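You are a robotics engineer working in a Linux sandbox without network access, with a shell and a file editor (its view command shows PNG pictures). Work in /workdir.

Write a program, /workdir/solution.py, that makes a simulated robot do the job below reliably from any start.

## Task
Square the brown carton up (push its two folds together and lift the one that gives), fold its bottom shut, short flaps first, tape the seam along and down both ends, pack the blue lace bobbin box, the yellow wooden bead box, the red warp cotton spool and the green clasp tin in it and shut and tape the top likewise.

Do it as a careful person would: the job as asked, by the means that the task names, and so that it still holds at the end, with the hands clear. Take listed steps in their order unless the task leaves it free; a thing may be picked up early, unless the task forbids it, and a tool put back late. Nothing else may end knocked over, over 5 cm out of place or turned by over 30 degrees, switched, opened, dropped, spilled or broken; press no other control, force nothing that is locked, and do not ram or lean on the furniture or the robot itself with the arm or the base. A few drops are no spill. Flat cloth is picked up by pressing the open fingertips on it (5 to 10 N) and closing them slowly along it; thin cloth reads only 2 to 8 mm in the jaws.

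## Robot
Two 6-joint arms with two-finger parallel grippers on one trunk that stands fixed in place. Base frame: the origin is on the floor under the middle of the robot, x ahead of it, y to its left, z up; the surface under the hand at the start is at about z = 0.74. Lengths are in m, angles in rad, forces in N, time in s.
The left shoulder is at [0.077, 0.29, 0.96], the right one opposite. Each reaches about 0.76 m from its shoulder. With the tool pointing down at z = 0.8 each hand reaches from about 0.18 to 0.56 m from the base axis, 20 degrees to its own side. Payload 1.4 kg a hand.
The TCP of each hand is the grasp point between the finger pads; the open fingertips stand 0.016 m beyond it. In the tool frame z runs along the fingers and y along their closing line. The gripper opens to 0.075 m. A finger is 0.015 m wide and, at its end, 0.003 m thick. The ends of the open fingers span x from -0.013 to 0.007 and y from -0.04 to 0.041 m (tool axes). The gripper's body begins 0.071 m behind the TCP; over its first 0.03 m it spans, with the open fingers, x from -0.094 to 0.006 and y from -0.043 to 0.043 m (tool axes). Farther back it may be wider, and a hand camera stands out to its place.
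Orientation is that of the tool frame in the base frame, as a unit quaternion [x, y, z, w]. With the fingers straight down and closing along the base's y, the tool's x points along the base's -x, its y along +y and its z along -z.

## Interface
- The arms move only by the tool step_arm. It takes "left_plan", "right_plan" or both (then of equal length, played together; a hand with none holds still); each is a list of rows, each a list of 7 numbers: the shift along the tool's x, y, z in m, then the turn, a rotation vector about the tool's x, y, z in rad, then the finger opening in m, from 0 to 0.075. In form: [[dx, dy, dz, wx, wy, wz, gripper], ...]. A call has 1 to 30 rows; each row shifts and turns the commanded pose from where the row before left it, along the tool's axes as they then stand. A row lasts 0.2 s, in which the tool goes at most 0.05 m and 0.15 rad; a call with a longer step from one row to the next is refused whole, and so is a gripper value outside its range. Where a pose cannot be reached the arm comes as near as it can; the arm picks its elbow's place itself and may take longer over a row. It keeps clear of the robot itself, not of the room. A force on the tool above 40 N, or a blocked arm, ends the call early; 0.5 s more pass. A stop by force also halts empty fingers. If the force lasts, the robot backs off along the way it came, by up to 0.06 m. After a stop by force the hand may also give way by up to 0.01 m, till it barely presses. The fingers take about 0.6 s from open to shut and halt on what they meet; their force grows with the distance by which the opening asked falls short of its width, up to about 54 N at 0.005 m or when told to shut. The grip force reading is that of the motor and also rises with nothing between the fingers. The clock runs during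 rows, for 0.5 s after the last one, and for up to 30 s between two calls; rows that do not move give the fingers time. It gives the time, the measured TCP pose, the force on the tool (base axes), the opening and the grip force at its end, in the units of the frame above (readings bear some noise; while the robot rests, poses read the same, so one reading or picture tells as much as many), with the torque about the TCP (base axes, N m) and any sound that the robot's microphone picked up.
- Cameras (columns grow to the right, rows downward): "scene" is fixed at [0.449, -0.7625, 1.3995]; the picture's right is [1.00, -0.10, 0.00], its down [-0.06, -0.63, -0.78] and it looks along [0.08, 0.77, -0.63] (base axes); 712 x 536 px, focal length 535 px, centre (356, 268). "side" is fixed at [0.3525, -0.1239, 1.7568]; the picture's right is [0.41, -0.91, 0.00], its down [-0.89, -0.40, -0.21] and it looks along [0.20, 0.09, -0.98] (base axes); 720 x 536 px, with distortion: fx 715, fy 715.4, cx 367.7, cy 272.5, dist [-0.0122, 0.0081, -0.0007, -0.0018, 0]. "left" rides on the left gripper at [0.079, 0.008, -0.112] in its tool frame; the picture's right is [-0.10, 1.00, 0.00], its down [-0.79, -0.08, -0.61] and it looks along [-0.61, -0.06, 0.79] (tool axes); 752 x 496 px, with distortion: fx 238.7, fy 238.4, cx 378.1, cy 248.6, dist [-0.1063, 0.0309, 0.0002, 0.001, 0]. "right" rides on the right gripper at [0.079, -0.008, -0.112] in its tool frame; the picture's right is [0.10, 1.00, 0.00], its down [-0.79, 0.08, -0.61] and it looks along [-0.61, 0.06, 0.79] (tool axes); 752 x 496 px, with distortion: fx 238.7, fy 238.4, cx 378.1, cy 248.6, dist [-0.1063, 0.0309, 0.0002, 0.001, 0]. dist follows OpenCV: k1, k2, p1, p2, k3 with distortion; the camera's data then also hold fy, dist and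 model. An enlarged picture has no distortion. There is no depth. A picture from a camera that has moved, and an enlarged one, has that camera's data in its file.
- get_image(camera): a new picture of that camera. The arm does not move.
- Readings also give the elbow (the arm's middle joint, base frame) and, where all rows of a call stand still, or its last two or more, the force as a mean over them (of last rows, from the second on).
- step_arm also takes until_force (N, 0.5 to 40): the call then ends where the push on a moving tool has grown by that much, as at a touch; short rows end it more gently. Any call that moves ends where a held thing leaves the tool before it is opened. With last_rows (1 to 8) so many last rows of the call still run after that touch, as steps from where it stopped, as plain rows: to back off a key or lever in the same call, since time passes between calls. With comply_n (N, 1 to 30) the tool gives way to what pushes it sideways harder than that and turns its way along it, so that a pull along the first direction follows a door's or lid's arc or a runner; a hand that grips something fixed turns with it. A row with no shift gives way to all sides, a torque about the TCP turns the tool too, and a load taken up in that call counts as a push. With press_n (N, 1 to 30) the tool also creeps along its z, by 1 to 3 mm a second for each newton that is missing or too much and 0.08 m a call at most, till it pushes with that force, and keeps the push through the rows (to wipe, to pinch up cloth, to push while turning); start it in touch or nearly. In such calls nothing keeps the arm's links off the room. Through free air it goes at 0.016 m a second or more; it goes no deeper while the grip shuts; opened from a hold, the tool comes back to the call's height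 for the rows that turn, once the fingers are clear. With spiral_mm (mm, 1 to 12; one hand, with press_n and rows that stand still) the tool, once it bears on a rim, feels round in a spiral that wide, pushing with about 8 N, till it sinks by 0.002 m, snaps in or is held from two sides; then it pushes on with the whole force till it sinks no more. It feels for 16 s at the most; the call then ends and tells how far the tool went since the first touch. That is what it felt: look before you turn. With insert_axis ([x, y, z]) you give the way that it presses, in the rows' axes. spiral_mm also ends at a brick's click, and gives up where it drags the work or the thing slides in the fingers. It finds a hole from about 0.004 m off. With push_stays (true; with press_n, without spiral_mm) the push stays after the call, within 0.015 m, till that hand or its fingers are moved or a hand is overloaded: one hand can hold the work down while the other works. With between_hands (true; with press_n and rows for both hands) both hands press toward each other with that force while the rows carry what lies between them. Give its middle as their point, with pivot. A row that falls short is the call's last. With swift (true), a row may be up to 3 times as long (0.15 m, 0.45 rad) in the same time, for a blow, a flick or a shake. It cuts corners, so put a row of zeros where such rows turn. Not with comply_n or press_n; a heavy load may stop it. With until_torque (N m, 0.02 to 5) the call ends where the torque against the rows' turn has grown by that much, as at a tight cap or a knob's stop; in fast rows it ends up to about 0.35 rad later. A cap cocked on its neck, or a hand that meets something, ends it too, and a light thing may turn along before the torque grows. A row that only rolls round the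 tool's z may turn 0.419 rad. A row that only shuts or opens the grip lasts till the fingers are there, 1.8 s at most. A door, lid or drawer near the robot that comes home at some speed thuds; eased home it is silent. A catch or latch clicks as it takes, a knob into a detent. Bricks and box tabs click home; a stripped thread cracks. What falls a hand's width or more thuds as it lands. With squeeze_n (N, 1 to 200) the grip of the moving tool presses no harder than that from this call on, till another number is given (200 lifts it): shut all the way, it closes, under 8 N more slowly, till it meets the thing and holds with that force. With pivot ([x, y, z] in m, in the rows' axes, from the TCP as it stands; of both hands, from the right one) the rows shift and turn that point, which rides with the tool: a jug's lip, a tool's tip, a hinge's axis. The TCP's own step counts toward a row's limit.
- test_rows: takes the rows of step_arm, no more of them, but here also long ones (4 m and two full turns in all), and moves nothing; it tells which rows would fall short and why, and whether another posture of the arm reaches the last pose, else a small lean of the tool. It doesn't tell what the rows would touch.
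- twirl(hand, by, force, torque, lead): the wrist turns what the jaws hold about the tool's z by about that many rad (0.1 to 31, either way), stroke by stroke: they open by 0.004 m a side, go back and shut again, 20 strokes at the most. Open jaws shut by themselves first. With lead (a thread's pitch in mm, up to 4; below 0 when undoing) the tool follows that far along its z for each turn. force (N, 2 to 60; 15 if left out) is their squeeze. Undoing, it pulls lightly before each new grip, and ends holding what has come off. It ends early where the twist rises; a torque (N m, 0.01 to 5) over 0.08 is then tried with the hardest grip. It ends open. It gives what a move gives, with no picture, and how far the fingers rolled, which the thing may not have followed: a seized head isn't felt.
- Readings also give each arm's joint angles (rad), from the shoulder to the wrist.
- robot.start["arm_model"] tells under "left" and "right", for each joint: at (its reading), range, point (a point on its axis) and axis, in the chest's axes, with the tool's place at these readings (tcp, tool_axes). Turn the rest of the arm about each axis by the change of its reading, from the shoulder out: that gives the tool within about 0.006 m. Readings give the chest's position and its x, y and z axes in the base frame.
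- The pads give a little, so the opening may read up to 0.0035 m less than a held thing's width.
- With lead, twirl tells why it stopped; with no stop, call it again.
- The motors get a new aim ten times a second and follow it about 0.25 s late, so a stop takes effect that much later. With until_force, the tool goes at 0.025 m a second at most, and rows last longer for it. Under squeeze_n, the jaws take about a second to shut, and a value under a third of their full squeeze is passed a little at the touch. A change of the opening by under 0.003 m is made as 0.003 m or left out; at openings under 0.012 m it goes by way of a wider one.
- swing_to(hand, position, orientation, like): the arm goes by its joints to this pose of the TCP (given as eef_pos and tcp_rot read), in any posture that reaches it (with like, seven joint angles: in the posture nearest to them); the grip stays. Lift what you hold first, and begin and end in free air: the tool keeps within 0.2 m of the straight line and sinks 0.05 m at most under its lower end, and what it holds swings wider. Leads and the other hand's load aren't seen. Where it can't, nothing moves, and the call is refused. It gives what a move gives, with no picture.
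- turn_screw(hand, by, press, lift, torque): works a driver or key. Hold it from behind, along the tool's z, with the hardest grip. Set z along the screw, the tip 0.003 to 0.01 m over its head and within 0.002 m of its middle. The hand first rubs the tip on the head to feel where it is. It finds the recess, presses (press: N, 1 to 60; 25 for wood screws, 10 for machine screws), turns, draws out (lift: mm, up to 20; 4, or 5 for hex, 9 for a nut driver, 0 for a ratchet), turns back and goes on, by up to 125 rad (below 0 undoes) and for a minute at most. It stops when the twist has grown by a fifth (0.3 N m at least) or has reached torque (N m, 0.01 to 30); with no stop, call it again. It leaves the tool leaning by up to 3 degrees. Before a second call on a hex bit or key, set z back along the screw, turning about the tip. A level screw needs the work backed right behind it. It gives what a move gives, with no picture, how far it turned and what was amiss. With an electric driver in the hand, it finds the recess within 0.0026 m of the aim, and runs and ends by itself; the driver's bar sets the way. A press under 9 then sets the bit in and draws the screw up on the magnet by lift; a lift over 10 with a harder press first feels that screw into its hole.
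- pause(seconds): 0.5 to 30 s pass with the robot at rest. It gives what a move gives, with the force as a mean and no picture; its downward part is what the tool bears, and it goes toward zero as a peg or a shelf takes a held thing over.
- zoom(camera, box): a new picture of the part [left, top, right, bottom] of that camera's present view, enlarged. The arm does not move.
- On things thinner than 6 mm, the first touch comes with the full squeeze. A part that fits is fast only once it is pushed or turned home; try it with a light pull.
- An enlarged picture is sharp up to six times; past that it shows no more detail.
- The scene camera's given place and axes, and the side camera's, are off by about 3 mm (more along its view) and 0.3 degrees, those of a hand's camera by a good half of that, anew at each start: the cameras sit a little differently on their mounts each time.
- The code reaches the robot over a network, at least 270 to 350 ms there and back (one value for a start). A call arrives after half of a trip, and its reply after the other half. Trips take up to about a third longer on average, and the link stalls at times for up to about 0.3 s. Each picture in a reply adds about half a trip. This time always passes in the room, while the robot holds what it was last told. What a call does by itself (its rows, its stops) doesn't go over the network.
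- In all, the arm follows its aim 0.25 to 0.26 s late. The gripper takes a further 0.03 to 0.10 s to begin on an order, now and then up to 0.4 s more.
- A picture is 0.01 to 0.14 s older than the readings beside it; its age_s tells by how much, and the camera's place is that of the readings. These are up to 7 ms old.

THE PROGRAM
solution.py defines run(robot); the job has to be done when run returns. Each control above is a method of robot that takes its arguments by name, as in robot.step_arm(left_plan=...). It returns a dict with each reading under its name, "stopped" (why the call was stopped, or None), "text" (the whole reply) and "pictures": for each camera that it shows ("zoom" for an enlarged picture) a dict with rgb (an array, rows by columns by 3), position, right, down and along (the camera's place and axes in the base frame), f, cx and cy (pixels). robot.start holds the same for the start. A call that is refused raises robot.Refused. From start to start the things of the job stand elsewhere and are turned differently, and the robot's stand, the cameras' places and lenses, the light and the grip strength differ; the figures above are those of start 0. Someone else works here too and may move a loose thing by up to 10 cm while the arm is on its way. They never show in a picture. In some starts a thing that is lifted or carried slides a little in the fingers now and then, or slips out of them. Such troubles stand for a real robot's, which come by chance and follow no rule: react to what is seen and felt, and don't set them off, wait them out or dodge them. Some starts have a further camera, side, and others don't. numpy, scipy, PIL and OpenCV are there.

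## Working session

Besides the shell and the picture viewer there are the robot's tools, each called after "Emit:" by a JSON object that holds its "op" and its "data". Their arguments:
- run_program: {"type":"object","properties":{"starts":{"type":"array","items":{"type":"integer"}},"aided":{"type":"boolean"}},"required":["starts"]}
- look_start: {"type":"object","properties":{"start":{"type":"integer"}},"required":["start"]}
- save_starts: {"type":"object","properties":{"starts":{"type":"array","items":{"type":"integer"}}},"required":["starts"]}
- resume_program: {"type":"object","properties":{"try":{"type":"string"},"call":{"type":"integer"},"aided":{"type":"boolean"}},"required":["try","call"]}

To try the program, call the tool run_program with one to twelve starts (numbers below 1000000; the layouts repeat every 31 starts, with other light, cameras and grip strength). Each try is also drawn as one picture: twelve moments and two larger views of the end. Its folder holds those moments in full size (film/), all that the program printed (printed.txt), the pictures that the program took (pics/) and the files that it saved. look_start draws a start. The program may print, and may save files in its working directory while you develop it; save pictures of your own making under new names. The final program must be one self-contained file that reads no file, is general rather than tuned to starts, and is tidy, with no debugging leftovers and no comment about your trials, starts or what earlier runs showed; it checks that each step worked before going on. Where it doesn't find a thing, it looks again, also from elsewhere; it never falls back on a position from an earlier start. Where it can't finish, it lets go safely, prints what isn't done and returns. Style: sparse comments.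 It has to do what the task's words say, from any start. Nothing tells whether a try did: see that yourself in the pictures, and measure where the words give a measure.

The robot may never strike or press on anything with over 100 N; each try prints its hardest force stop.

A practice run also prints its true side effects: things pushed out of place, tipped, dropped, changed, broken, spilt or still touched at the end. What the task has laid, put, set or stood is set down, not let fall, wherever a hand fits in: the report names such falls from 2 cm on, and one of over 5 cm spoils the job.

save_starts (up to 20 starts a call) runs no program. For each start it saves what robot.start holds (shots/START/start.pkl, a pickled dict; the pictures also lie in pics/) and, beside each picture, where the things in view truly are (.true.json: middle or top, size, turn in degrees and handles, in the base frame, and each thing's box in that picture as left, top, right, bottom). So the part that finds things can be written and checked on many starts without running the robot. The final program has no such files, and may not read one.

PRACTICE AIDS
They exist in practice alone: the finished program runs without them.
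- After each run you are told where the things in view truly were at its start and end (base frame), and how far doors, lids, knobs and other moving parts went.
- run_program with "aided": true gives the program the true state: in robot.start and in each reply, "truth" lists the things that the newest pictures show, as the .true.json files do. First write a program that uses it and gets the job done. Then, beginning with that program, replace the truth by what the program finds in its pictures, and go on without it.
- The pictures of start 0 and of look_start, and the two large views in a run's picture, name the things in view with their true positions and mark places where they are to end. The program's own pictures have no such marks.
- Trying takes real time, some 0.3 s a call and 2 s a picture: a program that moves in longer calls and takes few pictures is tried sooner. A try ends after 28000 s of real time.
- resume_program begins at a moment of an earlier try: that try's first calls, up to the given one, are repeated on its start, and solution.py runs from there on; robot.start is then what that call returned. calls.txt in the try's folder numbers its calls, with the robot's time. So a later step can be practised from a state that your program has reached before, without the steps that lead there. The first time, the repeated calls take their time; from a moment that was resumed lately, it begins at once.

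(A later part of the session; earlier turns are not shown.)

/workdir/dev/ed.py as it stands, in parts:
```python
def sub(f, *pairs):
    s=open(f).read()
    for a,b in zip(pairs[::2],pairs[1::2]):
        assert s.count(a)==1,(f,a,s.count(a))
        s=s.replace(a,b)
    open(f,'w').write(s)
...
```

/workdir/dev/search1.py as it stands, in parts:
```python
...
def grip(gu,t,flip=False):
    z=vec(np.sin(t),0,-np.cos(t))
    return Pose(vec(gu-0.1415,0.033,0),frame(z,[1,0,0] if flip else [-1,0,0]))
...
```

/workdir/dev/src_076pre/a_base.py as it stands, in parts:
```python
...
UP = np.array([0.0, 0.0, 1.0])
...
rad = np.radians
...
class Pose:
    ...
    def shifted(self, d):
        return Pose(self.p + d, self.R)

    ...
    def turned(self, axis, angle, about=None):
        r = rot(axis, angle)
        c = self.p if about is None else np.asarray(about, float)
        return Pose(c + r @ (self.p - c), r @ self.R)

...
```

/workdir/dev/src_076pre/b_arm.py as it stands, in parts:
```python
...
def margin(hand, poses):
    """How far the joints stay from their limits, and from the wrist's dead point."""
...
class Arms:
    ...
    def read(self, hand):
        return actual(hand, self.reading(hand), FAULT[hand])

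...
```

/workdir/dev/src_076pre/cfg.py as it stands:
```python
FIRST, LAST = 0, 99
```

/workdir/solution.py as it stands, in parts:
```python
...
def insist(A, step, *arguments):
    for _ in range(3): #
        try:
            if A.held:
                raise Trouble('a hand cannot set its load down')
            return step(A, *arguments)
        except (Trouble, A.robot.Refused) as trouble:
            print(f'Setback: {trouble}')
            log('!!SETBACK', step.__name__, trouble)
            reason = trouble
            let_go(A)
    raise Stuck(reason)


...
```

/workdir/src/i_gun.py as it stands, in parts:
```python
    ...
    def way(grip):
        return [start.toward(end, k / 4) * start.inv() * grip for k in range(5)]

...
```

```bash
cd /workdir/src; cat i_gun.py
```

```text
# ---------------------------------------------------------------- the tape gun

def handle_grip(gun, back, tilt, side):
    """From above, whichever side the gun lies on."""
    along, (x, y, z) = heading(gun.yaw), (gun * GUN_MIDDLE)((-back, 0.033, 0))
    return Pose((x, y, max(z - 0.007, TABLE + 0.022)), frame(mix(-UP, along, rad(tilt)), side * along))


HANDLE = 0.024
GUN_READY = on_table((0.43, -0.53, rad(58)))
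GUN_TOPPLING, GUN_TURNING = on_table((0.47, -0.46, rad(-15))), on_table((0.455, -0.48, rad(150))) * ON_HUB
WORK_GRIP = (GUN_READY * GUN_MIDDLE).inv() * handle_grip(GUN_READY, 0.19, 25, 1)
GUN_BALLS = np.array([(-0.105, 0.058, 0, 0.059), (0, 0, 0, 0.03), (-0.04, 0.02, 0, 0.035), (-0.27, 0.033, 0, 0.022)])


def on_edge(gun):
    return abs(gun.R[2, 2]) < 0.5


def shift_gun(A, goal):
    """Carries the gun just over the table, and turns it as far as the wrist allows."""
    def way(grip):
        return [start.toward(end, k / 4) * start.inv() * grip for k in range(5)]

    def ease(grip):
        return min(margin('right', [p.shifted(up * UP) for p in way(grip) for up in (0, 0.03)]), rad(8))

    start = A.things['gun']
    tilts = (range(20, 50, 5), range(5, 30, 5)) if on_edge(start) else (range(-10, 50, 5), range(-25, 30, 5))
    grips = [handle_grip(start, 0.24 if on_edge(start) else 0.22, tilt, side) for side, some in zip((-1, 1), tilts) for tilt in sorted(some, key=abs)]
    for share in 1, 0.75, 0.5, 0.25:
        end = goal if share == 1 else free_place(A, 'gun', Pose(goal.p, start.toward(goal, share).R), 0.02)
        grip = max(grips, key=ease)
        log('   shift', share, numbers(start), numbers(end), grips.index(grip), round(np.degrees(ease(grip))))
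        if ease(grip) > 0:
            break
    else:
        return draw_gun(A)
    grip = take(A, 'right', 'gun', HANDLE, grip, 0.05)
    start = A.things['gun']
    A.home = A.home or start
    A.move(right=[p.shifted(0.028 * UP) for p in way(grip)], step=0.02)
    set_down(A, 'right', way(grip)[-1])
    A.things['gun'] = end
    spot(A, 'gun', 'right')


def draw_gun(A):
    """Slides the gun, whose handle is out of reach, nearer under the fingertips."""
    gun = A.things['gun']
    roll = gun(SHAPES['gun'][0][0][0])
    top = vec(*roll.mean(axis=0)[:2], roll[:, 2].max() + 0.002)
    way = free_place(A, 'gun', gun.shifted(0.1 * heading(bearing(vec(0.38, -0.44) - gun.p[:2]))), 0.01).p - gun.p
    pose = eased('right', tip_pose(top + 0.04 * UP, -UP, shoulder('right') - top)).shifted(-0.04 * UP)
    if pose.R[2, 2] > -0.55:
        raise Trouble('the tape gun is out of reach')
    go(A, room(A), {'right': 0}, right=pose.shifted(0.04 * UP))
    A.move(right=[pose] + [leaning('right', pose.shifted(k * way), -18 * UP + pull * heading(bearing(way))) for k, pull in ((0, 0), (0.2, 6), (1, 6))],
           step=0.008)
    A.move(right=pose.shifted(way + 0.05 * UP))
    seek(A, 'gun')


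def bring_gun(A, goal):
    for _ in range(6):
        if A.things['gun'].R[2] @ goal.R[2] < 0.95:
            break
        shift_gun(A, goal)
        if A.things['gun'].near(goal, 0.025, 12):
            return
    raise Trouble('the tape gun does not come to its place')


def topple_gun(A):
    """Tips the gun from its edge to the right, till it lies down by itself."""
    grip = take(A, 'right', 'gun', HANDLE, handle_grip(A.things['gun'], 0.24, 20, -1), 0.05)
    along = heading(A.things['gun'].yaw)
    edge = vec(*grip.p[:2], TABLE) - 0.028 * np.cross(UP, along)
    way = [grip.turned(along, a, edge).shifted(0.005 * UP) for a in rad([0, 20, 40, 60])]
    A.move(right=way, turn=0.07, rest=1, loose=True)
    release(A, 'right', way[-1])
    seek(A, 'gun')


def flip_gun(A):
    """Lifts the handle's end till the gun hangs loosely between the pads, and lays it down the other way."""
    def at(ahead, up, lean):
        gun = A.things['gun']
        return handle_grip(gun, arm, -lean, 1).shifted(ahead * heading(gun.yaw) + up * UP)

    arm = 0.245
    take(A, 'right', 'gun', HANDLE, at(0, 0, 20), 0.05)
    A.jaws('right', 0, 10)
    A.move(right=[at(arm * (1 - np.cos(a)), arm * np.sin(a), 24) for a in rad([15, 30, 45, 60])] + [at(0.15, 0.255, 24)], step=0.012, rest=5, loose=True)
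    A.jaws('right', 0)
    A.move(right=[at(0.18, 0.24, 70), at(0.18, 0.185, 70)], step=0.012, turn=0.07, loose=True)
    A.jaws('right', 0, 10)
    A.move(right=[at(0.212, 0.13, 50), at(0.237, 0.07, 35), at(arm, 0.008, 22)], step=0.012, rest=1, loose=True)
    release(A, 'right', at(arm, 0.008, 22))
    seek(A, 'gun')


def right_gun(A):
    """Puts the gun on its back plate again after a fall."""
    gun = whereabouts(A, 'gun')
    if on_edge(gun):
        bring_gun(A, free_place(A, 'gun', GUN_TOPPLING * on_table((*gun(0.029 * UP)[:2], gun.yaw)).inv() * gun, 0.04))
        topple_gun(A)
    if A.things['gun'].R[2, 2] < -0.5:
        bring_gun(A, free_place(A, 'gun', GUN_TURNING, 0.03))
        flip_gun(A)
    if A.things['gun'].R[2, 2] < 0.5:
        raise Trouble('the tape gun does not lie on its back plate')


def ready_gun(A, taken=()):
    """Moves the gun if it lies in the way, or so that the hand cannot take it for taping."""
    right_gun(A)
    gun = A.things['gun']
    grip, points = gun * GUN_MIDDLE * WORK_GRIP, outline_points('gun', gun)
    in_way = any(clear_of_box(points, *box) < 0.01 for box in taken)
    if in_way or margin('right', [grip, grip.back(0.075)]) < rad(12):
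        place = free_place(A, 'gun', GUN_READY, 0.02, taken)
        if in_way or not gun.near(place, 0.02, 6):
            bring_gun(A, place)


def hub_in_view(A):
    """The outline of the held gun's red hub in the hand camera's picture."""
    view, = A.look('right')
    red = Paint(2, 13, 0.33).covers(cv2.blur(view.rgb, (5, 5)) / view.grey).astype(np.uint8)
    inside = view.project((A.read('right') * WORK_GRIP.inv())([(-0.118, 0.058, 0.026)]))[0]
    blobs = [cv2.convexHull(c) for c in cv2.findContours(red, cv2.RETR_EXTERNAL, cv2.CHAIN_APPROX_SIMPLE)[0]]
    if not blobs:
        raise Trouble('the tape gun is not seen in the hand')
    return max(blobs, key=lambda blob: cv2.pointPolygonTest(blob, tuple(inside), True)).astype(np.float32)


def check_seat(A, seat):
    hub = hub_in_view(A)
    shared = cv2.intersectConvexConvex(hub, seat)[0] / max(cv2.contourArea(hub), cv2.contourArea(seat), 1)
    log('   seat', round(shared, 3), cv2.contourArea(hub))
    if shared < 0.93:
        raise Trouble('the tape gun has slid in the fingers')


def take_gun(A):
    ready_gun(A)
    pose = take(A, 'right', 'gun', HANDLE, A.things['gun'] * GUN_MIDDLE * WORK_GRIP, 0.05)
    A.home = A.home or A.things['gun']
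    seat = hub_in_view(A)
    A.load['right'] = placed(WORK_GRIP.inv(), GUN_BALLS)
    A.move(right=pose.shifted(0.15 * UP))
    check_seat(A, seat)
    return seat


def lay_gun(A):
    pose = A.held['right'][2]
    go(A, room(A, 'gun'), right=pose.shifted(0.12 * UP))
    A.move(right=pose.shifted(0.04 * UP))
    set_down(A, 'right', pose)
```

```bash
cd /workdir/src; cat a_base.py b_arm.py l_job.py x_gun.py x_job.py build.sh
```

```text
import re

import numpy as np
import cv2
from scipy import ndimage
from scipy.linalg import block_diag
from scipy.optimize import differential_evolution
from scipy.spatial import ConvexHull
from scipy.spatial.transform import Rotation as Rot

TABLE = 0.74
UP = np.array([0.0, 0.0, 1.0])
HANDS = ('left', 'right')
OPEN = 0.075
TIP = 0.016
rad = np.radians


class Trouble(Exception):
    """A step went wrong and is to be tried again."""


class Stuck(Exception):
    """A step goes wrong each time."""


def other(hand):
    return HANDS[hand == 'left']


def vec(*a):
    return np.array(a, float)


def unit(v):
    v = np.asarray(v, float)
    return v / np.linalg.norm(v)


def rot(axis, angle):
    return Rot.from_rotvec(unit(axis) * angle).as_matrix()


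def frame(z, x):
    """Tool axes with the fingers along z and the camera side as near to x as can be."""
    z = unit(z)
    x = unit(np.asarray(x, float) - z * (z @ x))
    return np.column_stack([x, np.cross(z, x), z])


def heading(a):
    return vec(np.cos(a), np.sin(a), 0)


def bearing(v):
    return np.arctan2(v[1], v[0])


def wrap(a, period=2 * np.pi):
    return (a + period / 2) % period - period / 2


def mix(a, b, angle):
    return np.cos(angle) * a + np.sin(angle) * b


def cheapest(cost, *bounds):
    found = differential_evolution(lambda x: cost(*x), bounds, popsize=9, maxiter=30, tol=0.02, seed=0, polish=False)
    return found.x, found.fun


class Pose:
    def __init__(self, p, R):
        self.p = np.array(p, float)
        self.R = np.array(R, float)

    def __mul__(self, o):
        return Pose(self.p + self.R @ o.p, self.R @ o.R)

    def __call__(self, x):
        return np.asarray(x, float) @ self.R.T + self.p

    def inv(self):
        return Pose(-self.R.T @ self.p, self.R.T)

    def shifted(self, d):
        return Pose(self.p + d, self.R)

    def back(self, d):
        return Pose(self.p - d * self.R[:, 2], self.R)

    def turned(self, axis, angle, about=None):
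        r = rot(axis, angle)
        c = self.p if about is None else np.asarray(about, float)
        return Pose(c + r @ (self.p - c), r @ self.R)

    def toward(self, o, t):
        w = Rot.from_matrix(self.R.T @ o.R).as_rotvec()
        return Pose(self.p + t * (o.p - self.p), self.R @ Rot.from_rotvec(t * w).as_matrix())

    def gap(self, o):
        return np.linalg.norm(o.p - self.p), Rot.from_matrix(self.R.T @ o.R).magnitude()

    def near(self, o, distance, degrees):
        return (np.array(self.gap(o)) < (distance, rad(degrees))).all()

    @property
    def yaw(self):
        return bearing(self.R[:, 0])


def flat_pose(p, yaw):
    return Pose(p, rot(UP, yaw))


def on_table(x):
    return flat_pose((x[0], x[1], TABLE), x[2])


def numbers(pose):
    return vec(pose.p[0], pose.p[1], pose.yaw)


def tip_pose(tip, z, x):
    return Pose(tip, frame(z, x)).back(TIP)


# ---------------------------------------------------------------- arms

SIDE = {'left': -1, 'right': 1}
UPPER, FORE, CRANK = 0.264, np.hypot(0.245, 0.06), np.arctan2(0.06, 0.245)
LINK, REACH, OFFSET = 0.074, 0.1663, 0.044
LOW = vec(-2.583, -1.536, 0.035, -1.536, 0.035, -2.059)
HIGH = vec(3.019, 2.059, 3.054, 1.536, 3.107, 2.059)
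STIFFNESS = vec(320, 320, 320, 18, 12, 10)
LEVEL = np.array([[0, 0, 1], [0, 1, 0], [-1, 0, 0.0]])
# For each arm, as measured at the start: joint zeros, shoulder shift and tool shift.
FAULT = {h: np.zeros(12) for h in HANDS}


def shoulder(hand):
    return vec(0.06, -0.3 * SIDE[hand], 0.96)


def rot_y(a):
    c, s = np.cos(a), np.sin(a)
    return np.array([[c, 0, s], [0, 1, 0], [-s, 0, c]])


def rot_z(a):
    c, s = np.cos(a), np.sin(a)
    return np.array([[c, -s, 0], [s, c, 0], [0, 0, 1]])


def joints(hand, pose):
    """Joint angles for a tool pose, and how much farther the arm could stretch."""
    s = SIDE[hand]
    w = pose((-OFFSET, 0, -REACH)) - shoulder(hand)
    azimuth = bearing(w)
    local = rot_z(-azimuth) @ pose.R
    z = local[:, 2]
    yaw = np.arcsin(np.clip(z[1], -1, 1))
    pitch = wrap(np.arctan2(-z[2], z[0]) - 1) + 1
    roll = bearing(((rot_y(pitch) @ rot_z(yaw) @ LEVEL).T @ local)[:, 0])
    a, b = np.hypot(w[0], w[1]) - 0.02 - LINK * np.cos(pitch), w[2] + LINK * np.sin(pitch)
    d = np.hypot(a, b)
    bend = np.arccos(np.clip((d * d - UPPER ** 2 - FORE ** 2) / (2 * UPPER * FORE), -1, 0.98))
    lean = np.arctan2(a, b) - np.arctan2(FORE * np.sin(bend), UPPER + FORE * np.cos(bend))
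    q = vec(s * azimuth, lean, bend + CRANK, pitch - lean - bend - CRANK + np.pi / 2, np.pi / 2 - s * yaw, s * roll)
    return q, UPPER + FORE - 0.008 - d


def chain(hand, q):
    """Elbow, pitch joint, wrist and tool pose for joint angles."""
    s = SIDE[hand]
    pitch = q[1] + q[2] + q[3] - np.pi / 2
    out = heading(s * q[0])
    elbow = shoulder(hand) + 0.02 * out + UPPER * mix(UP, out, q[1])
    knuckle = elbow + FORE * mix(UP, out, q[1] + q[2] - CRANK)
    wrist = knuckle + LINK * mix(out, -UP, pitch)
    R = rot_z(s * q[0]) @ rot_y(pitch) @ rot_z(s * (np.pi / 2 - q[4])) @ LEVEL @ rot_z(s * q[5])
    return elbow, knuckle, wrist, Pose(wrist + R @ (OFFSET, 0, REACH), R)


def tool(hand, q):
    return chain(hand, q)[3]


def margin(hand, poses):
    """How far the joints stay from their limits, and from the wrist's dead point."""
    def least(pose):
        q, slack = joints(hand, pose.shifted(-FAULT[hand][6:9]))
        q -= FAULT[hand][:6]
        return min((q - LOW).min(), (HIGH - q).min(), 8 * slack, rad(80) - abs(q[4] - np.pi / 2))
    return min(map(least, poses))


def eased(hand, pose, room=rad(8)):
    """The pose, pitched about the fingertips as little as it takes to lie well within reach."""
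    across = np.cross(UP, pose.p - shoulder(hand))
    options = [pose.turned(across, rad(a), pose((0, 0, TIP))) for a in sorted(range(-60, 61, 2), key=abs)]
    return max(options, key=lambda p: min(margin(hand, [p]), room))


def within_reach(hand, pose):
    return pose if margin(hand, [pose]) > rad(1) else eased(hand, pose, rad(2))


def leaning(hand, pose, force, at=None):
    """The command under which the soft arm, held at pose, pushes with force at a point."""
    q = joints(hand, pose)[0]
    local = pose.inv()(pose((0, 0, TIP)) if at is None else at)
    here = tool(hand, q)(local)
    torque = vec(*[(tool(hand, q + 1e-4 * e)(local) - here) @ force / 1e-4 for e in np.eye(6)])
    return tool(hand, q + torque / STIFFNESS)


def actual(hand, pose, fault):
    """Where a hand truly is, given its reading."""
    true = tool(hand, joints(hand, pose)[0] + fault[:6])
    return Pose(true(fault[9:]) + fault[6:9], true.R)


def nominal(hand, pose):
    fault = FAULT[hand]
    q = joints(hand, Pose(pose(-fault[9:]) - fault[6:9], pose.R))[0] - fault[:6]
    return tool(hand, np.clip(q, np.maximum(LOW + 0.025, vec(-9, -9, CRANK + 0.2, -9, -9, -9)), HIGH - 0.025))


class Arms:
    """Moves the hands by true poses."""

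    def __init__(self, robot):
        self.robot = robot
        self.state = robot.start
        FAULT.update({h: np.zeros(12) for h in HANDS})
        self.sent = {h: self.reading(h) for h in HANDS}
        self.cmd = dict(self.sent)
        self.grip = {h: OPEN for h in HANDS}
        self.astray = set()
        self.things, self.held = {}, {}
        self.heard = ''

    def reading(self, hand):
        return Pose(self.state[hand + '_eef_pos'], Rot.from_quat(self.state[hand + '_tcp_rot']).as_matrix())

    def read(self, hand):
        return actual(hand, self.reading(hand), FAULT[hand])

    def force(self, hand):
        return np.array(self.state[hand + '_ft_force'])

    def opening(self, hand):
        return self.state[hand + '_opening']

    def correct(self, hand, fault):
        FAULT[hand] = fault
        self.cmd[hand] = actual(hand, self.sent[hand], fault)

    def send(self, track, **options):
        """Gives the reason if the call ended early."""
        plans = {}
        for h, poses in track.items():
            steps = [a.inv() * b for a, b in zip([self.sent[h]] + poses, poses)]
            plans[h + '_plan'] = [[*map(float, s.p), *map(float, Rot.from_matrix(s.R).as_rotvec()), float(self.grip[h])]
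                                  for s in steps]
        self.state = self.robot.step_arm(**plans, **options)
        self.sent.update({h: poses[-1] for h, poses in track.items()})
        self.heard += self.state.get('heard') or ''
        ended = self.state['stopped'] or ''.join(re.findall('out of reach.*', self.state['text']))
        if not (ended or all(self.reading(h).near(self.sent[h], 0.09, 30) for h in track)):
            ended = 'it did not follow its rows'
        for h in HANDS:
            if self.state['stopped'] or ended and h in track:
                self.sent[h] = self.reading(h)
                self.astray.add(h)
            self.correct(h, FAULT[h])
        for h, (name, width, _, _) in list(self.held.items()):
            if self.opening(h) < width - 0.012 or f'({h} hand): the held thing left' in ended:
                del self.held[h]
                self.things.pop(name, None)
                raise Trouble(f'the {name} slipped from the fingers')
        return ended

    def play(self, track, loose=False, **options):
        """A row just out of reach is left out. With a loose hold, as on a flap, the rows go on once after it has left the fingers."""
        bridge = ()
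        while count := min(30, max(map(len, track.values()))):
            ended = self.send({h: t[:count] for h, t in track.items()}, **options)
            if 'out of reach' in ended and 'other arm' not in ended:
                count = max(int(re.search(r'row (\d+)', ended)[1]), len(bridge) + 1)
            elif 'held thing left' in ended and loose:
                loose, count = False, int(re.search(r'row (\d+)', ended)[1]) - 1
            elif ended:
                raise Trouble(f'an arm was stopped: {ended}')
            bridge = (0.3, 0.65) if ended else ()
            track = {h: [self.sent[h].toward(p, k) for p in t[count:count + 1] for k in bridge] + t[count:] for h, t in track.items()}

    def follow(self, ways, between, step, turn, grip, rest, **options):
        self.grip.update(grip or {})
        for h in grip or {}:
            ways.setdefault(h, [self.cmd[h]])
        track, last = {h: [self.sent[h]] for h in ways}, dict(self.cmd)
        for k in range(max(map(len, ways.values()))):
            goals = {h: within_reach(h, w[min(k, len(w) - 1)]) for h, w in ways.items()}
            legs = {h: between(h, last[h], goals[h]) for h in ways}
            n = 1
            while True:
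                rows = {h: track[h][-1:] + [nominal(h, leg(i / n)) for i in range(1, n + 1)] for h, leg in legs.items()}
                worst = max(max(d / step, a / turn) for r in rows.values() for d, a in map(Pose.gap, r, r[1:]))
                worst = max(worst, *[np.abs(np.diff([joints(h, p)[0][:3] for p in r], axis=0)).max() / 0.135 for h, r in rows.items()])
                if worst <= 1.0001:
                    break
                if n > 150:
                    raise Trouble('no smooth way for an arm')
                n = max(n + 1, int(n * worst))
            last = goals
            for h in ways:
                track[h] += rows[h][1:]
        self.play({h: t[1:] + t[-1:] * rest for h, t in track.items()}, **options)

    @staticmethod
    def ways(left, right):
        return {h: [w] if isinstance(w, Pose) else list(w) for h, w in zip(HANDS, (left, right)) if w is not None}

    def move(self, left=None, right=None, step=0.025, turn=0.12, grip=None, rest=0, **options):
        """Straight legs through the given poses; both hands keep in step."""
        self.follow(self.ways(left, right), lambda h, a, b: lambda t: a.toward(b, t), step, turn, grip, rest, **options)

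    def travel(self, left=None, right=None, step=0.048, turn=0.145, grip=None, rest=0, **options):
        """Like move, with each leg even in the joint angles."""
        def between(h, a, b):
            qa, qb = joints(h, a)[0], joints(h, b)[0]
            return lambda t: a if t == 0 else b if t == 1 else tool(h, qa + t * (qb - qa))
        self.follow(self.ways(left, right), between, step, turn, grip, rest, **options)

    def reset(self, hand, pose=None):
        """In free air: makes the robot's commanded pose a known one again, where the hand is or at a reading."""
        like = np.insert(joints(hand, pose)[0], 2, 0).tolist() if pose else list(self.state[hand + '_joint angles'])
        pose = pose or self.reading(hand)
        self.state = self.robot.swing_to(hand=hand, position=pose.p.tolist(), orientation=Rot.from_matrix(pose.R).as_quat().tolist(), like=like)
        self.sent[hand] = pose
        self.correct(hand, FAULT[hand])
        self.astray.discard(hand)

    def pause(self, seconds):
        self.state = self.robot.pause(seconds=seconds)

    def jaws(self, hand, opening, squeeze=200):
        self.move(grip={hand: opening}, rest=2, squeeze_n=squeeze)


# ---------------------------------------------------------------- the job

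WORKPLACE = [(on_table((0.44, -0.2, 0)), (0.18, 0.185, 0.1)), (on_table((0.42, 0, 0)), (0.16, 0.03, 0.1)),
             (on_table((0.395, 0, 0)), (0.135, 0.085, 0.1))]


def get_ready(A):
    A.calibrate(A.survey())
    A.squaring, A.taping = squaring_place(A), taping_place(A)
    log('   places', numbers(A.squaring), numbers(A.taping))
    for name in SHAPES:
        whereabouts(A, name)


def clear_table(A):
    """Takes the tape gun and the items out of the carton's way."""
    def put_aside(A, name):
        points = outline_points(name, whereabouts(A, name))
        if any(clear_of_box(points, *box) < gap for boxes, gap in ((WORKPLACE, 0), (sweep, 0.012)) for box in boxes):
            wishes = {'left': on_table((0.47, 0.25, 0)), 'right': on_table((0.47, 0.1, 0))}
            shift_item(A, name, {h: free_place(A, name, wish, 0.033, sweep + WORKPLACE) for h, wish in wishes.items()})

    flat = whereabouts(A, 'carton')
    sweep = [bounds(flat.toward(A.squaring, t), SHAPES['carton']) for t in np.linspace(0.2, 1, 5)]
    insist(A, ready_gun, sweep)
    for name in sorted(ITEMS, key=lambda n: whereabouts(A, n).p[0] > 0.6):
        insist(A, put_aside, name)


def open_up(A):
    for _ in range(8):
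        see_flat(A)
        start = A.things['carton']
        if start.near(A.squaring, 0.022, 7):
            return square(A)
        drag(A, on_table((*A.squaring.p[:2], start.yaw + np.clip(wrap(A.squaring.yaw - start.yaw), -0.6, 0.6))))
    raise Trouble('the flat carton does not come to its place')


def shut(A, most):
    inspect(A)
    if A.carton.upper[:2].max() < rad(25):
        if not A.carton.place.near(A.taping, 0.11, 52):
            bring(A, A.taping)
        before = A.carton.upper.copy()
        fold_short(A, most)
        views = inspect(A)
        if not A.carton.short_flaps_down(views[0]):
            A.carton.upper = np.minimum(before, 0)
            raise Trouble('a short flap stays up')
    if not A.carton.place.near(A.taping, 0.03, 9):
        bring(A, A.taping, 0.03, 9)
    fold_long(A)
    inspect(A, 0.12)
    if A.carton.upper[:2].min() < rad(32):
        raise Trouble('a long flap stays up')


def seal(A):
    bring(A, A.taping, 0.025, 6.5)
    tape(A)
    views = inspect(A)
    near_end = watching('right', A.carton.pose((0, -0.1, -0.03)), 0.18, rad(54), rad(75))
    go(A, room(A), right=eased('right', near_end * flat_pose((0, 0, 0), rad(22))))
    contrast = A.carton.taped(views + A.look('right'), 10)
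    log('   taped', contrast)
    if contrast.min() < 0.05:
        raise Trouble('the tape does not cover the seam and both ends')


def open_top(A):
    bring(A, PACKING, 0.018, 6)
    spread(A)
    A.doubts = A.carton.variants([2, 3], rad(-5))
    inspect(A, 0.15)
    if A.carton.upper[2:].max() > rad(-16):
        raise Trouble('a short flap stands in the way')


def put_back(A):
    right_gun(A)
    bring_gun(A, A.home)
    rest(A, 'right')


def withdraw(A, hand):
    if hand in A.held:
        name, _, pose, _ = A.held[hand]
        rest(A, other(hand))
        A.move(**{hand: eased(hand, A.read(hand).back(0.03).shifted(0.06 * UP))})
        go(A, room(A, name), **{hand: eased(hand, pose.shifted(0.08 * UP))})
        set_down(A, hand, pose)
    A.load[hand] = NOTHING
    A.move(**{hand: A.read(hand)}, grip={hand: min(OPEN, A.opening(hand) + 0.008)}, squeeze_n=200)
    if A.read(hand).p[2] < TABLE + 0.3:
        A.move(**{hand: eased(hand, A.read(hand).back(0.06).shifted(0.02 * UP))}, step=0.02)
    A.reset(hand)


def let_go(A):
    """Draws both hands back and sets down what is held; an arm that finds no way is first swung to its side."""
    for h in sorted(HANDS, key=lambda h: h in A.held):
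        for again in False, True:
            try:
                if again:
                    A.reset(h, tool(h, rad([-10, 5, 85, 65, 90, 0])))
                withdraw(A, h)
                break
            except (Trouble, A.robot.Refused) as trouble:
                print(f'While letting go: {trouble}')
                log('!!LETGO', trouble)


def insist(A, step, *arguments):
    for _ in range(12):
        try:
            if A.held:
                raise Trouble('a hand cannot set its load down')
            return step(A, *arguments)
        except (Trouble, A.robot.Refused) as trouble:
            print(f'Setback: {trouble}')
            log('!!SETBACK', step.__name__, trouble)
            reason = trouble
            let_go(A)
    raise Stuck(reason)


JOB = [('find the things', get_ready),
       ('make room', clear_table),
       ('square the carton up', open_up),
       ('stand it bottom up', upend),
       ('fold the bottom shut', shut, 157),
       ('tape the bottom', seal),
       ('change ends', change_ends),
       ('turn the carton over', turn_over),
       ('open the top', open_top),
       *[(f'pack the {name}', pack, name) for name in ITEMS],
       ('fold the top shut', shut, 150),
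       ('tape the top', seal),
       ('put the tape gun back', put_back)]
def run(robot):
    A, S = begin(robot, CK)
    rng = np.random.default_rng(int(abs(robot.start['left_eef_pos'][0]) * 1e5))
    def step(f, *a):
        log('==== STEP', f.__name__, A.state['time'])
        try:
            insist(A, f, *a)
        except Stuck as e:
            log('STUCK', e)
            raise
        finally:
            show(A, 'right')
            log('   gun', 'gun' in A.things and (numbers(A.things['gun']), A.things['gun'].R[2, 2]), true_of(A, 'gun'))
    def draw(A):
        draw_gun(A, A.things['gun'].shifted((0.08, 0.02, 0)))
        draw_gun(A, A.things['gun'].shifted((-0.08, -0.02, 0)))
    def overturn(A):
        if whereabouts(A, 'gun').R[2, 2] > 0.5:
            bring_gun(A, free_place(A, 'gun', GUN_TURNING * ON_HUB.inv(), 0.03))
            flip_gun(A)
    def drop(A):
        take_gun(A)
        box = Pose(A.taping.p + 0.168 * UP, A.taping.R)
        goal = taper(box, -0.17, -0.04, 0, x=-0.03)
        t = rng.uniform(0.1, 1)
        log('   drop at', t)
        qa, qb = joints('right', A.cmd['right'])[0], joints('right', goal)[0]
        A.travel(right=tool('right', qa + t * (qb - qa)))
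        A.held.clear(); A.things.pop('gun'); A.load['right'] = NOTHING
        A.jaws('right', 0.04)
        let_go(A)
        whereabouts(A, 'gun')
    try:
        step(get_ready); step(clear_table)
        A.home = A.home or A.things['gun']
        pass
        for _ in range(4):
            step(drop); step(ready_gun)
    except Stuck:
        pass


def run(robot):
    A, S = begin(robot, CK)
    for k, (what, *step) in enumerate(JOB):
        if k < FIRST or FIRST == 0 and k <= S.get('k', -1):
            continue
        log('==== STEP', k, what, 't', A.state['time'])
        try:
            insist(A, *step)
        except Stuck as trouble:
            print(f'Not done ({trouble}): ' + '; '.join(s[0] for s in JOB[k:]))
            return
        if k in (5, 12, 14):
            show(A, at=A.carton.middle, size=0.22)
        mark(A, f's{k}', k=k)
        if k >= LAST:
            return
#!/bin/bash
# build.sh [-r RUN NAME] files...
cd /workdir/src
CK="CK = None"
if [ "$1" = "-r" ]; then d=$(ls -d /workdir/runs/$2* | head -1); CK="CK = '$(cat $d/ck_$3.txt)'"; echo $(basename $d) $(grep "MARK $3 " $d/log.txt); shift 3; fi
{ cat [a-w]_*.py; for f in "$@"; do cat $f; done; echo; echo "$CK"; } > ../solution.py
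python3 -m py_compile ../solution.py
```

```bash
cd /workdir/src; python3 - <<'E'
exec(open('/workdir/dev/ed.py').read())
sub('i_gun.py', """    way = [grip.turned(along, a, edge).shifted(0.005 * UP) for a in rad([0, 20, 40, 60])]
""", """    way = [grip.turned(along, a, edge).shifted(0.005 * UP) for a in rad([0, 20, 40, 50, 60])]
    while len(way) > 3 and margin('right', way[-1:]) < rad(10):
        way.pop()
""")
E
sed -i 's/for _ in range(12):/for _ in range(3): #/' l_job.py; sed -i 's/for _ in range(4):/for _ in range(3):/' x_gun.py; ./build.sh dev.py x_gun.py cfg.py; sed -i 's/for _ in range(3): #/for _ in range(12):/' l_job.py; grep -n "range(12)" l_job.py
```

```text
117:    for _ in range(12):
```

Emit:
{"op": "run_program", "data": {"starts": [44,33,42], "aided": true}}

```text
start 44: the program ran to its end; ended at 496 s after 282 calls; force stops 0; side effects: none; picture: runs/080_start44/film.png
truly, at the start (base frame, m): brown carton middle [0.484, -0.016, 0.741], turned -96.0 degrees; blue lace bobbin box middle [0.739, 0.235, 0.754], turned -136.0 degrees; brown carton inside top [0.44, -0.012, 0.813], turned -96.0 degrees; yellow wooden bead box middle [0.546, 0.38, 0.758], turned 141.0 degrees; red warp cotton spool middle [0.361, 0.244, 0.761], turned 152.0 degrees; green clasp tin middle [0.569, 0.167, 0.757], turned -127.0 degrees; brown carton front bottom flap middle [0.399, -0.008, 0.741], turned to 0.0 degrees (shut 90.0, open 0.0); brown carton left bottom flap middle [0.406, 0.022, 0.747], turned to 0.0 degrees (shut 90.0, open 0.0); brown carton back bottom flap middle [0.385, -0.147, 0.75], turned to 0.0 degrees (shut 90.0, open 0.0); brown carton right bottom flap middle [0.386, -0.177, 0.744], turned to -0.0 degrees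 (shut 90.0, open 0.0); brown carton left wall middle [0.487, 0.014, 0.747], turned to 2.0 degrees (shut 90.0, open 0.0); brown carton back wall middle [0.47, -0.155, 0.75], turned to 178.0 degrees (shut 90.0, open 0.0); brown carton right wall middle [0.468, -0.185, 0.744], turned to 2.0 degrees (shut 90.0, open 0.0); brown carton left top flap middle [0.569, 0.006, 0.747], turned to 0.0 degrees (shut 90.0, open 0.0); brown carton front top flap middle [0.569, -0.024, 0.741], turned to 0.0 degrees (shut 90.0, open 0.0); brown carton back top flap middle [0.556, -0.164, 0.75], turned to 0.0 degrees (shut 90.0, open 0.0)
truly, at the end (base frame, m): brown carton middle [0.492, 0.05, 0.741], turned -99.0 degrees; blue lace bobbin box middle [0.739, 0.235, 0.754], turned -136.0 degrees; brown carton inside top [0.448, 0.057, 0.813], turned -99.0 degrees; yellow wooden bead box middle [0.546, 0.38, 0.758], turned 141.0 degrees; red warp cotton spool middle [0.361, 0.244, 0.761], turned 152.0 degrees; green clasp tin middle [0.569, 0.167, 0.757], turned -127.0 degrees; red tape gun middle [0.476, -0.513, 0.769], turned 58.0 degrees; brown carton left bottom flap middle [0.415, 0.092, 0.747], turned to 0.0 degrees (shut 90.0, open 0.0); brown carton front bottom flap middle [0.407, 0.063, 0.742], turned to 0.1 degrees (shut 90.0, open 0.0); brown carton left wall middle [0.496, 0.08, 0.747], turned to 2.0 degrees (shut 90.0, open 0.0); door lever middle [0.189, 0.622, 1.021], turned to -0.0 degrees (shut 0.0, open 40.0); brown carton left top flap middle [0.577, 0.067, 0.747], turned to 0.0 degrees (shut 90.0, open 0.0); brown carton front top flap middle [0.576, 0.037, 0.742], turned to 0.0 degrees (shut 90.0, open 0.0); brown carton back bottom flap middle [0.386, -0.076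, 0.75], turned to 0.0 degrees (shut 90.0, open 0.0)
truly, parts that move: brown carton front bottom flap turns from 90 (shut) to 0 (open) degrees: 0 at the start, 0 to 0.1 on the way, 0.1 at the end; brown carton left bottom flap turns from 90 (shut) to 0 (open) degrees: 0 at the start, 0 to 0 on the way, 0 at the end; brown carton back bottom flap turns from 90 (shut) to 0 (open) degrees: 0 at the start, 0 to 0 on the way, 0 at the end; brown carton right bottom flap turns from 90 (shut) to 0 (open) degrees: -0 at the start, -0 to -0 on the way, 0 at the end; brown carton left wall turns from 90 (shut) to 0 (open) degrees: 2 at the start, 2 to 2 on the way, 2 at the end; brown carton back wall turns from 90 (shut) to 0 (open) degrees: 178 at the start, 178 to 178 on the way, 178 at the end; brown carton right wall turns from 90 (shut) to 0 (open) degrees: 2 at the start, 2 to 2 on the way, 2 at the end; brown carton left top flap turns from 90 (shut) to 0 (open) degrees: 0 at the start, 0 to 0 on the way, 0 at the end
Setback: the tape gun does not come to its place
Setback: the tape gun does not come to its place
Setback: the tape gun does not come to its place

start 33: the program ran to its end; ended at 247 s after 149 calls; force stops 0; side effects: none; picture: runs/080_start33/film.png
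truly, at the start (base frame, m): brown carton middle [0.417, -0.023, 0.741], turned -127.0 degrees; blue lace bobbin box middle [0.315, 0.297, 0.754], turned 145.0 degrees; brown carton inside top [0.381, 0.003, 0.813], turned -127.0 degrees; yellow wooden bead box middle [0.545, 0.171, 0.758], turned -116.0 degrees; red warp cotton spool middle [0.425, 0.178, 0.761], turned 88.0 degrees; green clasp tin middle [0.479, 0.269, 0.757], turned -60.0 degrees; brown carton back bottom flap middle [0.265, -0.085, 0.75], turned to 0.0 degrees (shut 90.0, open 0.0); brown carton right bottom flap middle [0.249, -0.111, 0.744], turned to -0.0 degrees (shut 90.0, open 0.0); brown carton back wall middle [0.333, -0.136, 0.75], turned to 178.0 degrees (shut 90.0, open 0.0); brown carton front bottom flap middle [0.348, 0.027, 0.741], turned to 0.0 degrees (shut 90.0, open 0.0); brown carton right wall middle [0.315, -0.16, 0.744], turned to 2.0 degrees (shut 90.0, open 0.0); brown carton left bottom flap middle [0.369, 0.05, 0.747], turned to 0.0 degrees (shut 90.0, open 0.0); brown carton left wall middle [0.434, 0.001, 0.747], turned to 2.0 degrees (shut 90.0, open 0.0); brown carton back top flap middle [0.402, -0.187, 0.75], turned to 0.0 degrees (shut 90.0, open 0.0); brown carton right top flap middle [0.381, -0.209, 0.744], turned to -0.0 degrees (shut 90.0, open 0.0); brown carton front top flap middle [0.485, -0.074, 0.741], turned to 0.0 degrees (shut 90.0, open 0.0)
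truly, at the end (base frame, m): brown carton middle [0.417, -0.023, 0.741], turned -127.0 degrees; blue lace bobbin box middle [0.315, 0.297, 0.754], turned 145.0 degrees; brown carton inside top [0.381, 0.003, 0.813], turned -127.0 degrees; yellow wooden bead box middle [0.545, 0.171, 0.758], turned -116.0 degrees; red warp cotton spool middle [0.425, 0.178, 0.761], turned 88.0 degrees; green clasp tin middle [0.479, 0.269, 0.757], turned -60.0 degrees; brown carton back wall middle [0.333, -0.136, 0.75], turned to 178.0 degrees (shut 90.0, open 0.0); brown carton right wall middle [0.315, -0.16, 0.744], turned to 2.0 degrees (shut 90.0, open 0.0); brown carton back top flap middle [0.402, -0.187, 0.75], turned to 0.0 degrees (shut 90.0, open 0.0); brown carton right top flap middle [0.381, -0.209, 0.744], turned to -0.0 degrees (shut 90.0, open 0.0); brown carton back bottom flap middle [0.265, -0.085, 0.75], turned to 0.0 degrees (shut 90.0, open 0.0); brown carton right bottom flap middle [0.249, -0.111, 0.744], turned to -0.0 degrees (shut 90.0, open 0.0); brown carton front top flap middle [0.485, -0.074, 0.741], turned to 0.0 degrees (shut 90.0, open 0.0); brown carton left wall middle [0.434, 0.001, 0.747], turned to 2.0 degrees (shut 90.0, open 0.0); brown carton front bottom flap middle [0.348, 0.027, 0.741], turned to 0.0 degrees (shut 90.0, open 0.0); brown carton left bottom flap middle [0.369, 0.05, 0.747], turned to 0.0 degrees (shut 90.0, open 0.0)
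truly, parts that move: brown carton back bottom flap turns from 90 (shut) to 0 (open) degrees: 0 at the start, 0 to 0 on the way, 0 at the end; brown carton right bottom flap turns from 90 (shut) to 0 (open) degrees: -0 at the start, -0 to -0 on the way, -0 at the end; brown carton back wall turns from 90 (shut) to 0 (open) degrees: 178 at the start, 178 to 178 on the way, 178 at the end; brown carton front bottom flap turns from 90 (shut) to 0 (open) degrees: 0 at the start, 0 to 0 on the way, 0 at the end; brown carton right wall turns from 90 (shut) to 0 (open) degrees: 2 at the start, 2 to 2 on the way, 2 at the end; brown carton left bottom flap turns from 90 (shut) to 0 (open) degrees: 0 at the start, 0 to 0 on the way, 0 at the end; brown carton left wall turns from 90 (shut) to 0 (open) degrees: 2 at the start, 2 to 2 on the way, 2 at the end; brown carton back top flap turns from 90 (shut) to 0 (open) degrees: 0 at the start, 0 to 0 on the way, 0 at the end
Setback: the gun is nowhere to be seen
Setback: the gun is nowhere to be seen
Setback: the gun is nowhere to be seen

start 42: the program ran to its end; ended at 557 s after 306 calls; force stops 0; side effects: none; picture: runs/080_start42/film.png
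truly, at the start (base frame, m): brown carton middle [0.347, -0.068, 0.741], turned -62.0 degrees; blue lace bobbin box middle [0.335, 0.132, 0.754], turned 88.0 degrees; brown carton inside top [0.308, -0.089, 0.813], turned -62.0 degrees; yellow wooden bead box middle [0.514, 0.153, 0.758], turned -101.0 degrees; red warp cotton spool middle [0.409, 0.252, 0.761], turned -138.0 degrees; green clasp tin middle [0.43, 0.094, 0.757], turned -116.0 degrees; brown carton left wall middle [0.333, -0.041, 0.747], turned to 2.0 degrees (shut 90.0, open 0.0); brown carton left bottom flap middle [0.261, -0.08, 0.747], turned to 0.0 degrees (shut 90.0, open 0.0); brown carton front bottom flap middle [0.272, -0.108, 0.741], turned to 0.0 degrees (shut 90.0, open 0.0); brown carton left top flap middle [0.405, -0.002, 0.747], turned to 0.0 degrees (shut 90.0, open 0.0); brown carton front top flap middle [0.423, -0.027, 0.741], turned to 0.0 degrees (shut 90.0, open 0.0); brown carton back wall middle [0.413, -0.191, 0.75], turned to 178.0 degrees (shut 90.0, open 0.0); brown carton back bottom flap middle [0.338, -0.231, 0.75], turned to 0.0 degrees (shut 90.0, open 0.0); brown carton right wall middle [0.428, -0.218, 0.744], turned to 2.0 degrees (shut 90.0, open 0.0); brown carton back top flap middle [0.489, -0.151, 0.75], turned to 0.0 degrees (shut 90.0, open 0.0); brown carton right bottom flap middle [0.355, -0.256, 0.744], turned to -0.0 degrees (shut 90.0, open 0.0)
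truly, at the end (base frame, m): brown carton middle [0.33, -0.024, 0.741], turned -63.0 degrees; blue lace bobbin box middle [0.54, 0.245, 0.754], turned -179.0 degrees; brown carton inside top [0.29, -0.044, 0.813], turned -63.0 degrees; yellow wooden bead box middle [0.514, 0.153, 0.758], turned -101.0 degrees; red warp cotton spool middle [0.409, 0.252, 0.761], turned -138.0 degrees; green clasp tin middle [0.468, 0.321, 0.758], turned 121.0 degrees; red tape gun middle [0.423, -0.527, 0.769], turned 58.0 degrees; brown carton left top flap middle [0.39, 0.04, 0.747], turned to 0.1 degrees (shut 90.0, open 0.0); door lever middle [0.089, 0.522, 1.021], turned to -0.0 degrees (shut 0.0, open 40.0); brown carton front top flap middle [0.406, 0.014, 0.742], turned to 0.1 degrees (shut 90.0, open 0.0); brown carton left wall middle [0.316, 0.003, 0.747], turned to 2.0 degrees (shut 90.0, open 0.0); brown carton left bottom flap middle [0.243, -0.034, 0.747], turned to 0.1 degrees (shut 90.0, open 0.0); brown carton right bottom flap middle [0.333, -0.213, 0.744], turned to 0.0 degrees (shut 90.0, open 0.0); brown carton front bottom flap middle [0.254, -0.062, 0.742], turned to 0.1 degrees (shut 90.0, open 0.0); brown carton back bottom flap middle [0.316, -0.187, 0.75], turned to 0.0 degrees (shut 90.0, open 0.0); brown carton right wall middle [0.406, -0.176, 0.744], turned to 2.0 degrees (shut 90.0, open 0.0)
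truly, parts that move: brown carton left wall turns from 90 (shut) to 0 (open) degrees: 2 at the start, 2 to 2 on the way, 2 at the end; brown carton left bottom flap turns from 90 (shut) to 0 (open) degrees: 0 at the start, 0 to 0.1 on the way, 0.1 at the end; brown carton front bottom flap turns from 90 (shut) to 0 (open) degrees: 0 at the start, 0 to 0.1 on the way, 0.1 at the end; brown carton left top flap turns from 90 (shut) to 0 (open) degrees: 0 at the start, 0 to 0.1 on the way, 0.1 at the end; brown carton front top flap turns from 90 (shut) to 0 (open) degrees: 0 at the start, 0 to 0.1 on the way, 0.1 at the end; brown carton back wall turns from 90 (shut) to 0 (open) degrees: 178 at the start, 178 to 178 on the way, 178 at the end; brown carton back bottom flap turns from 90 (shut) to 0 (open) degrees: 0 at the start, 0 to 0 on the way, 0 at the end; brown carton right wall turns from 90 (shut) to 0 (open) degrees: 2 at the start, 2 to 2 on the way, 2 at the end
Setback: the tape gun does not come to its place
Setback: the tape gun does not come to its place
Setback: the tape gun does not come to its place
```

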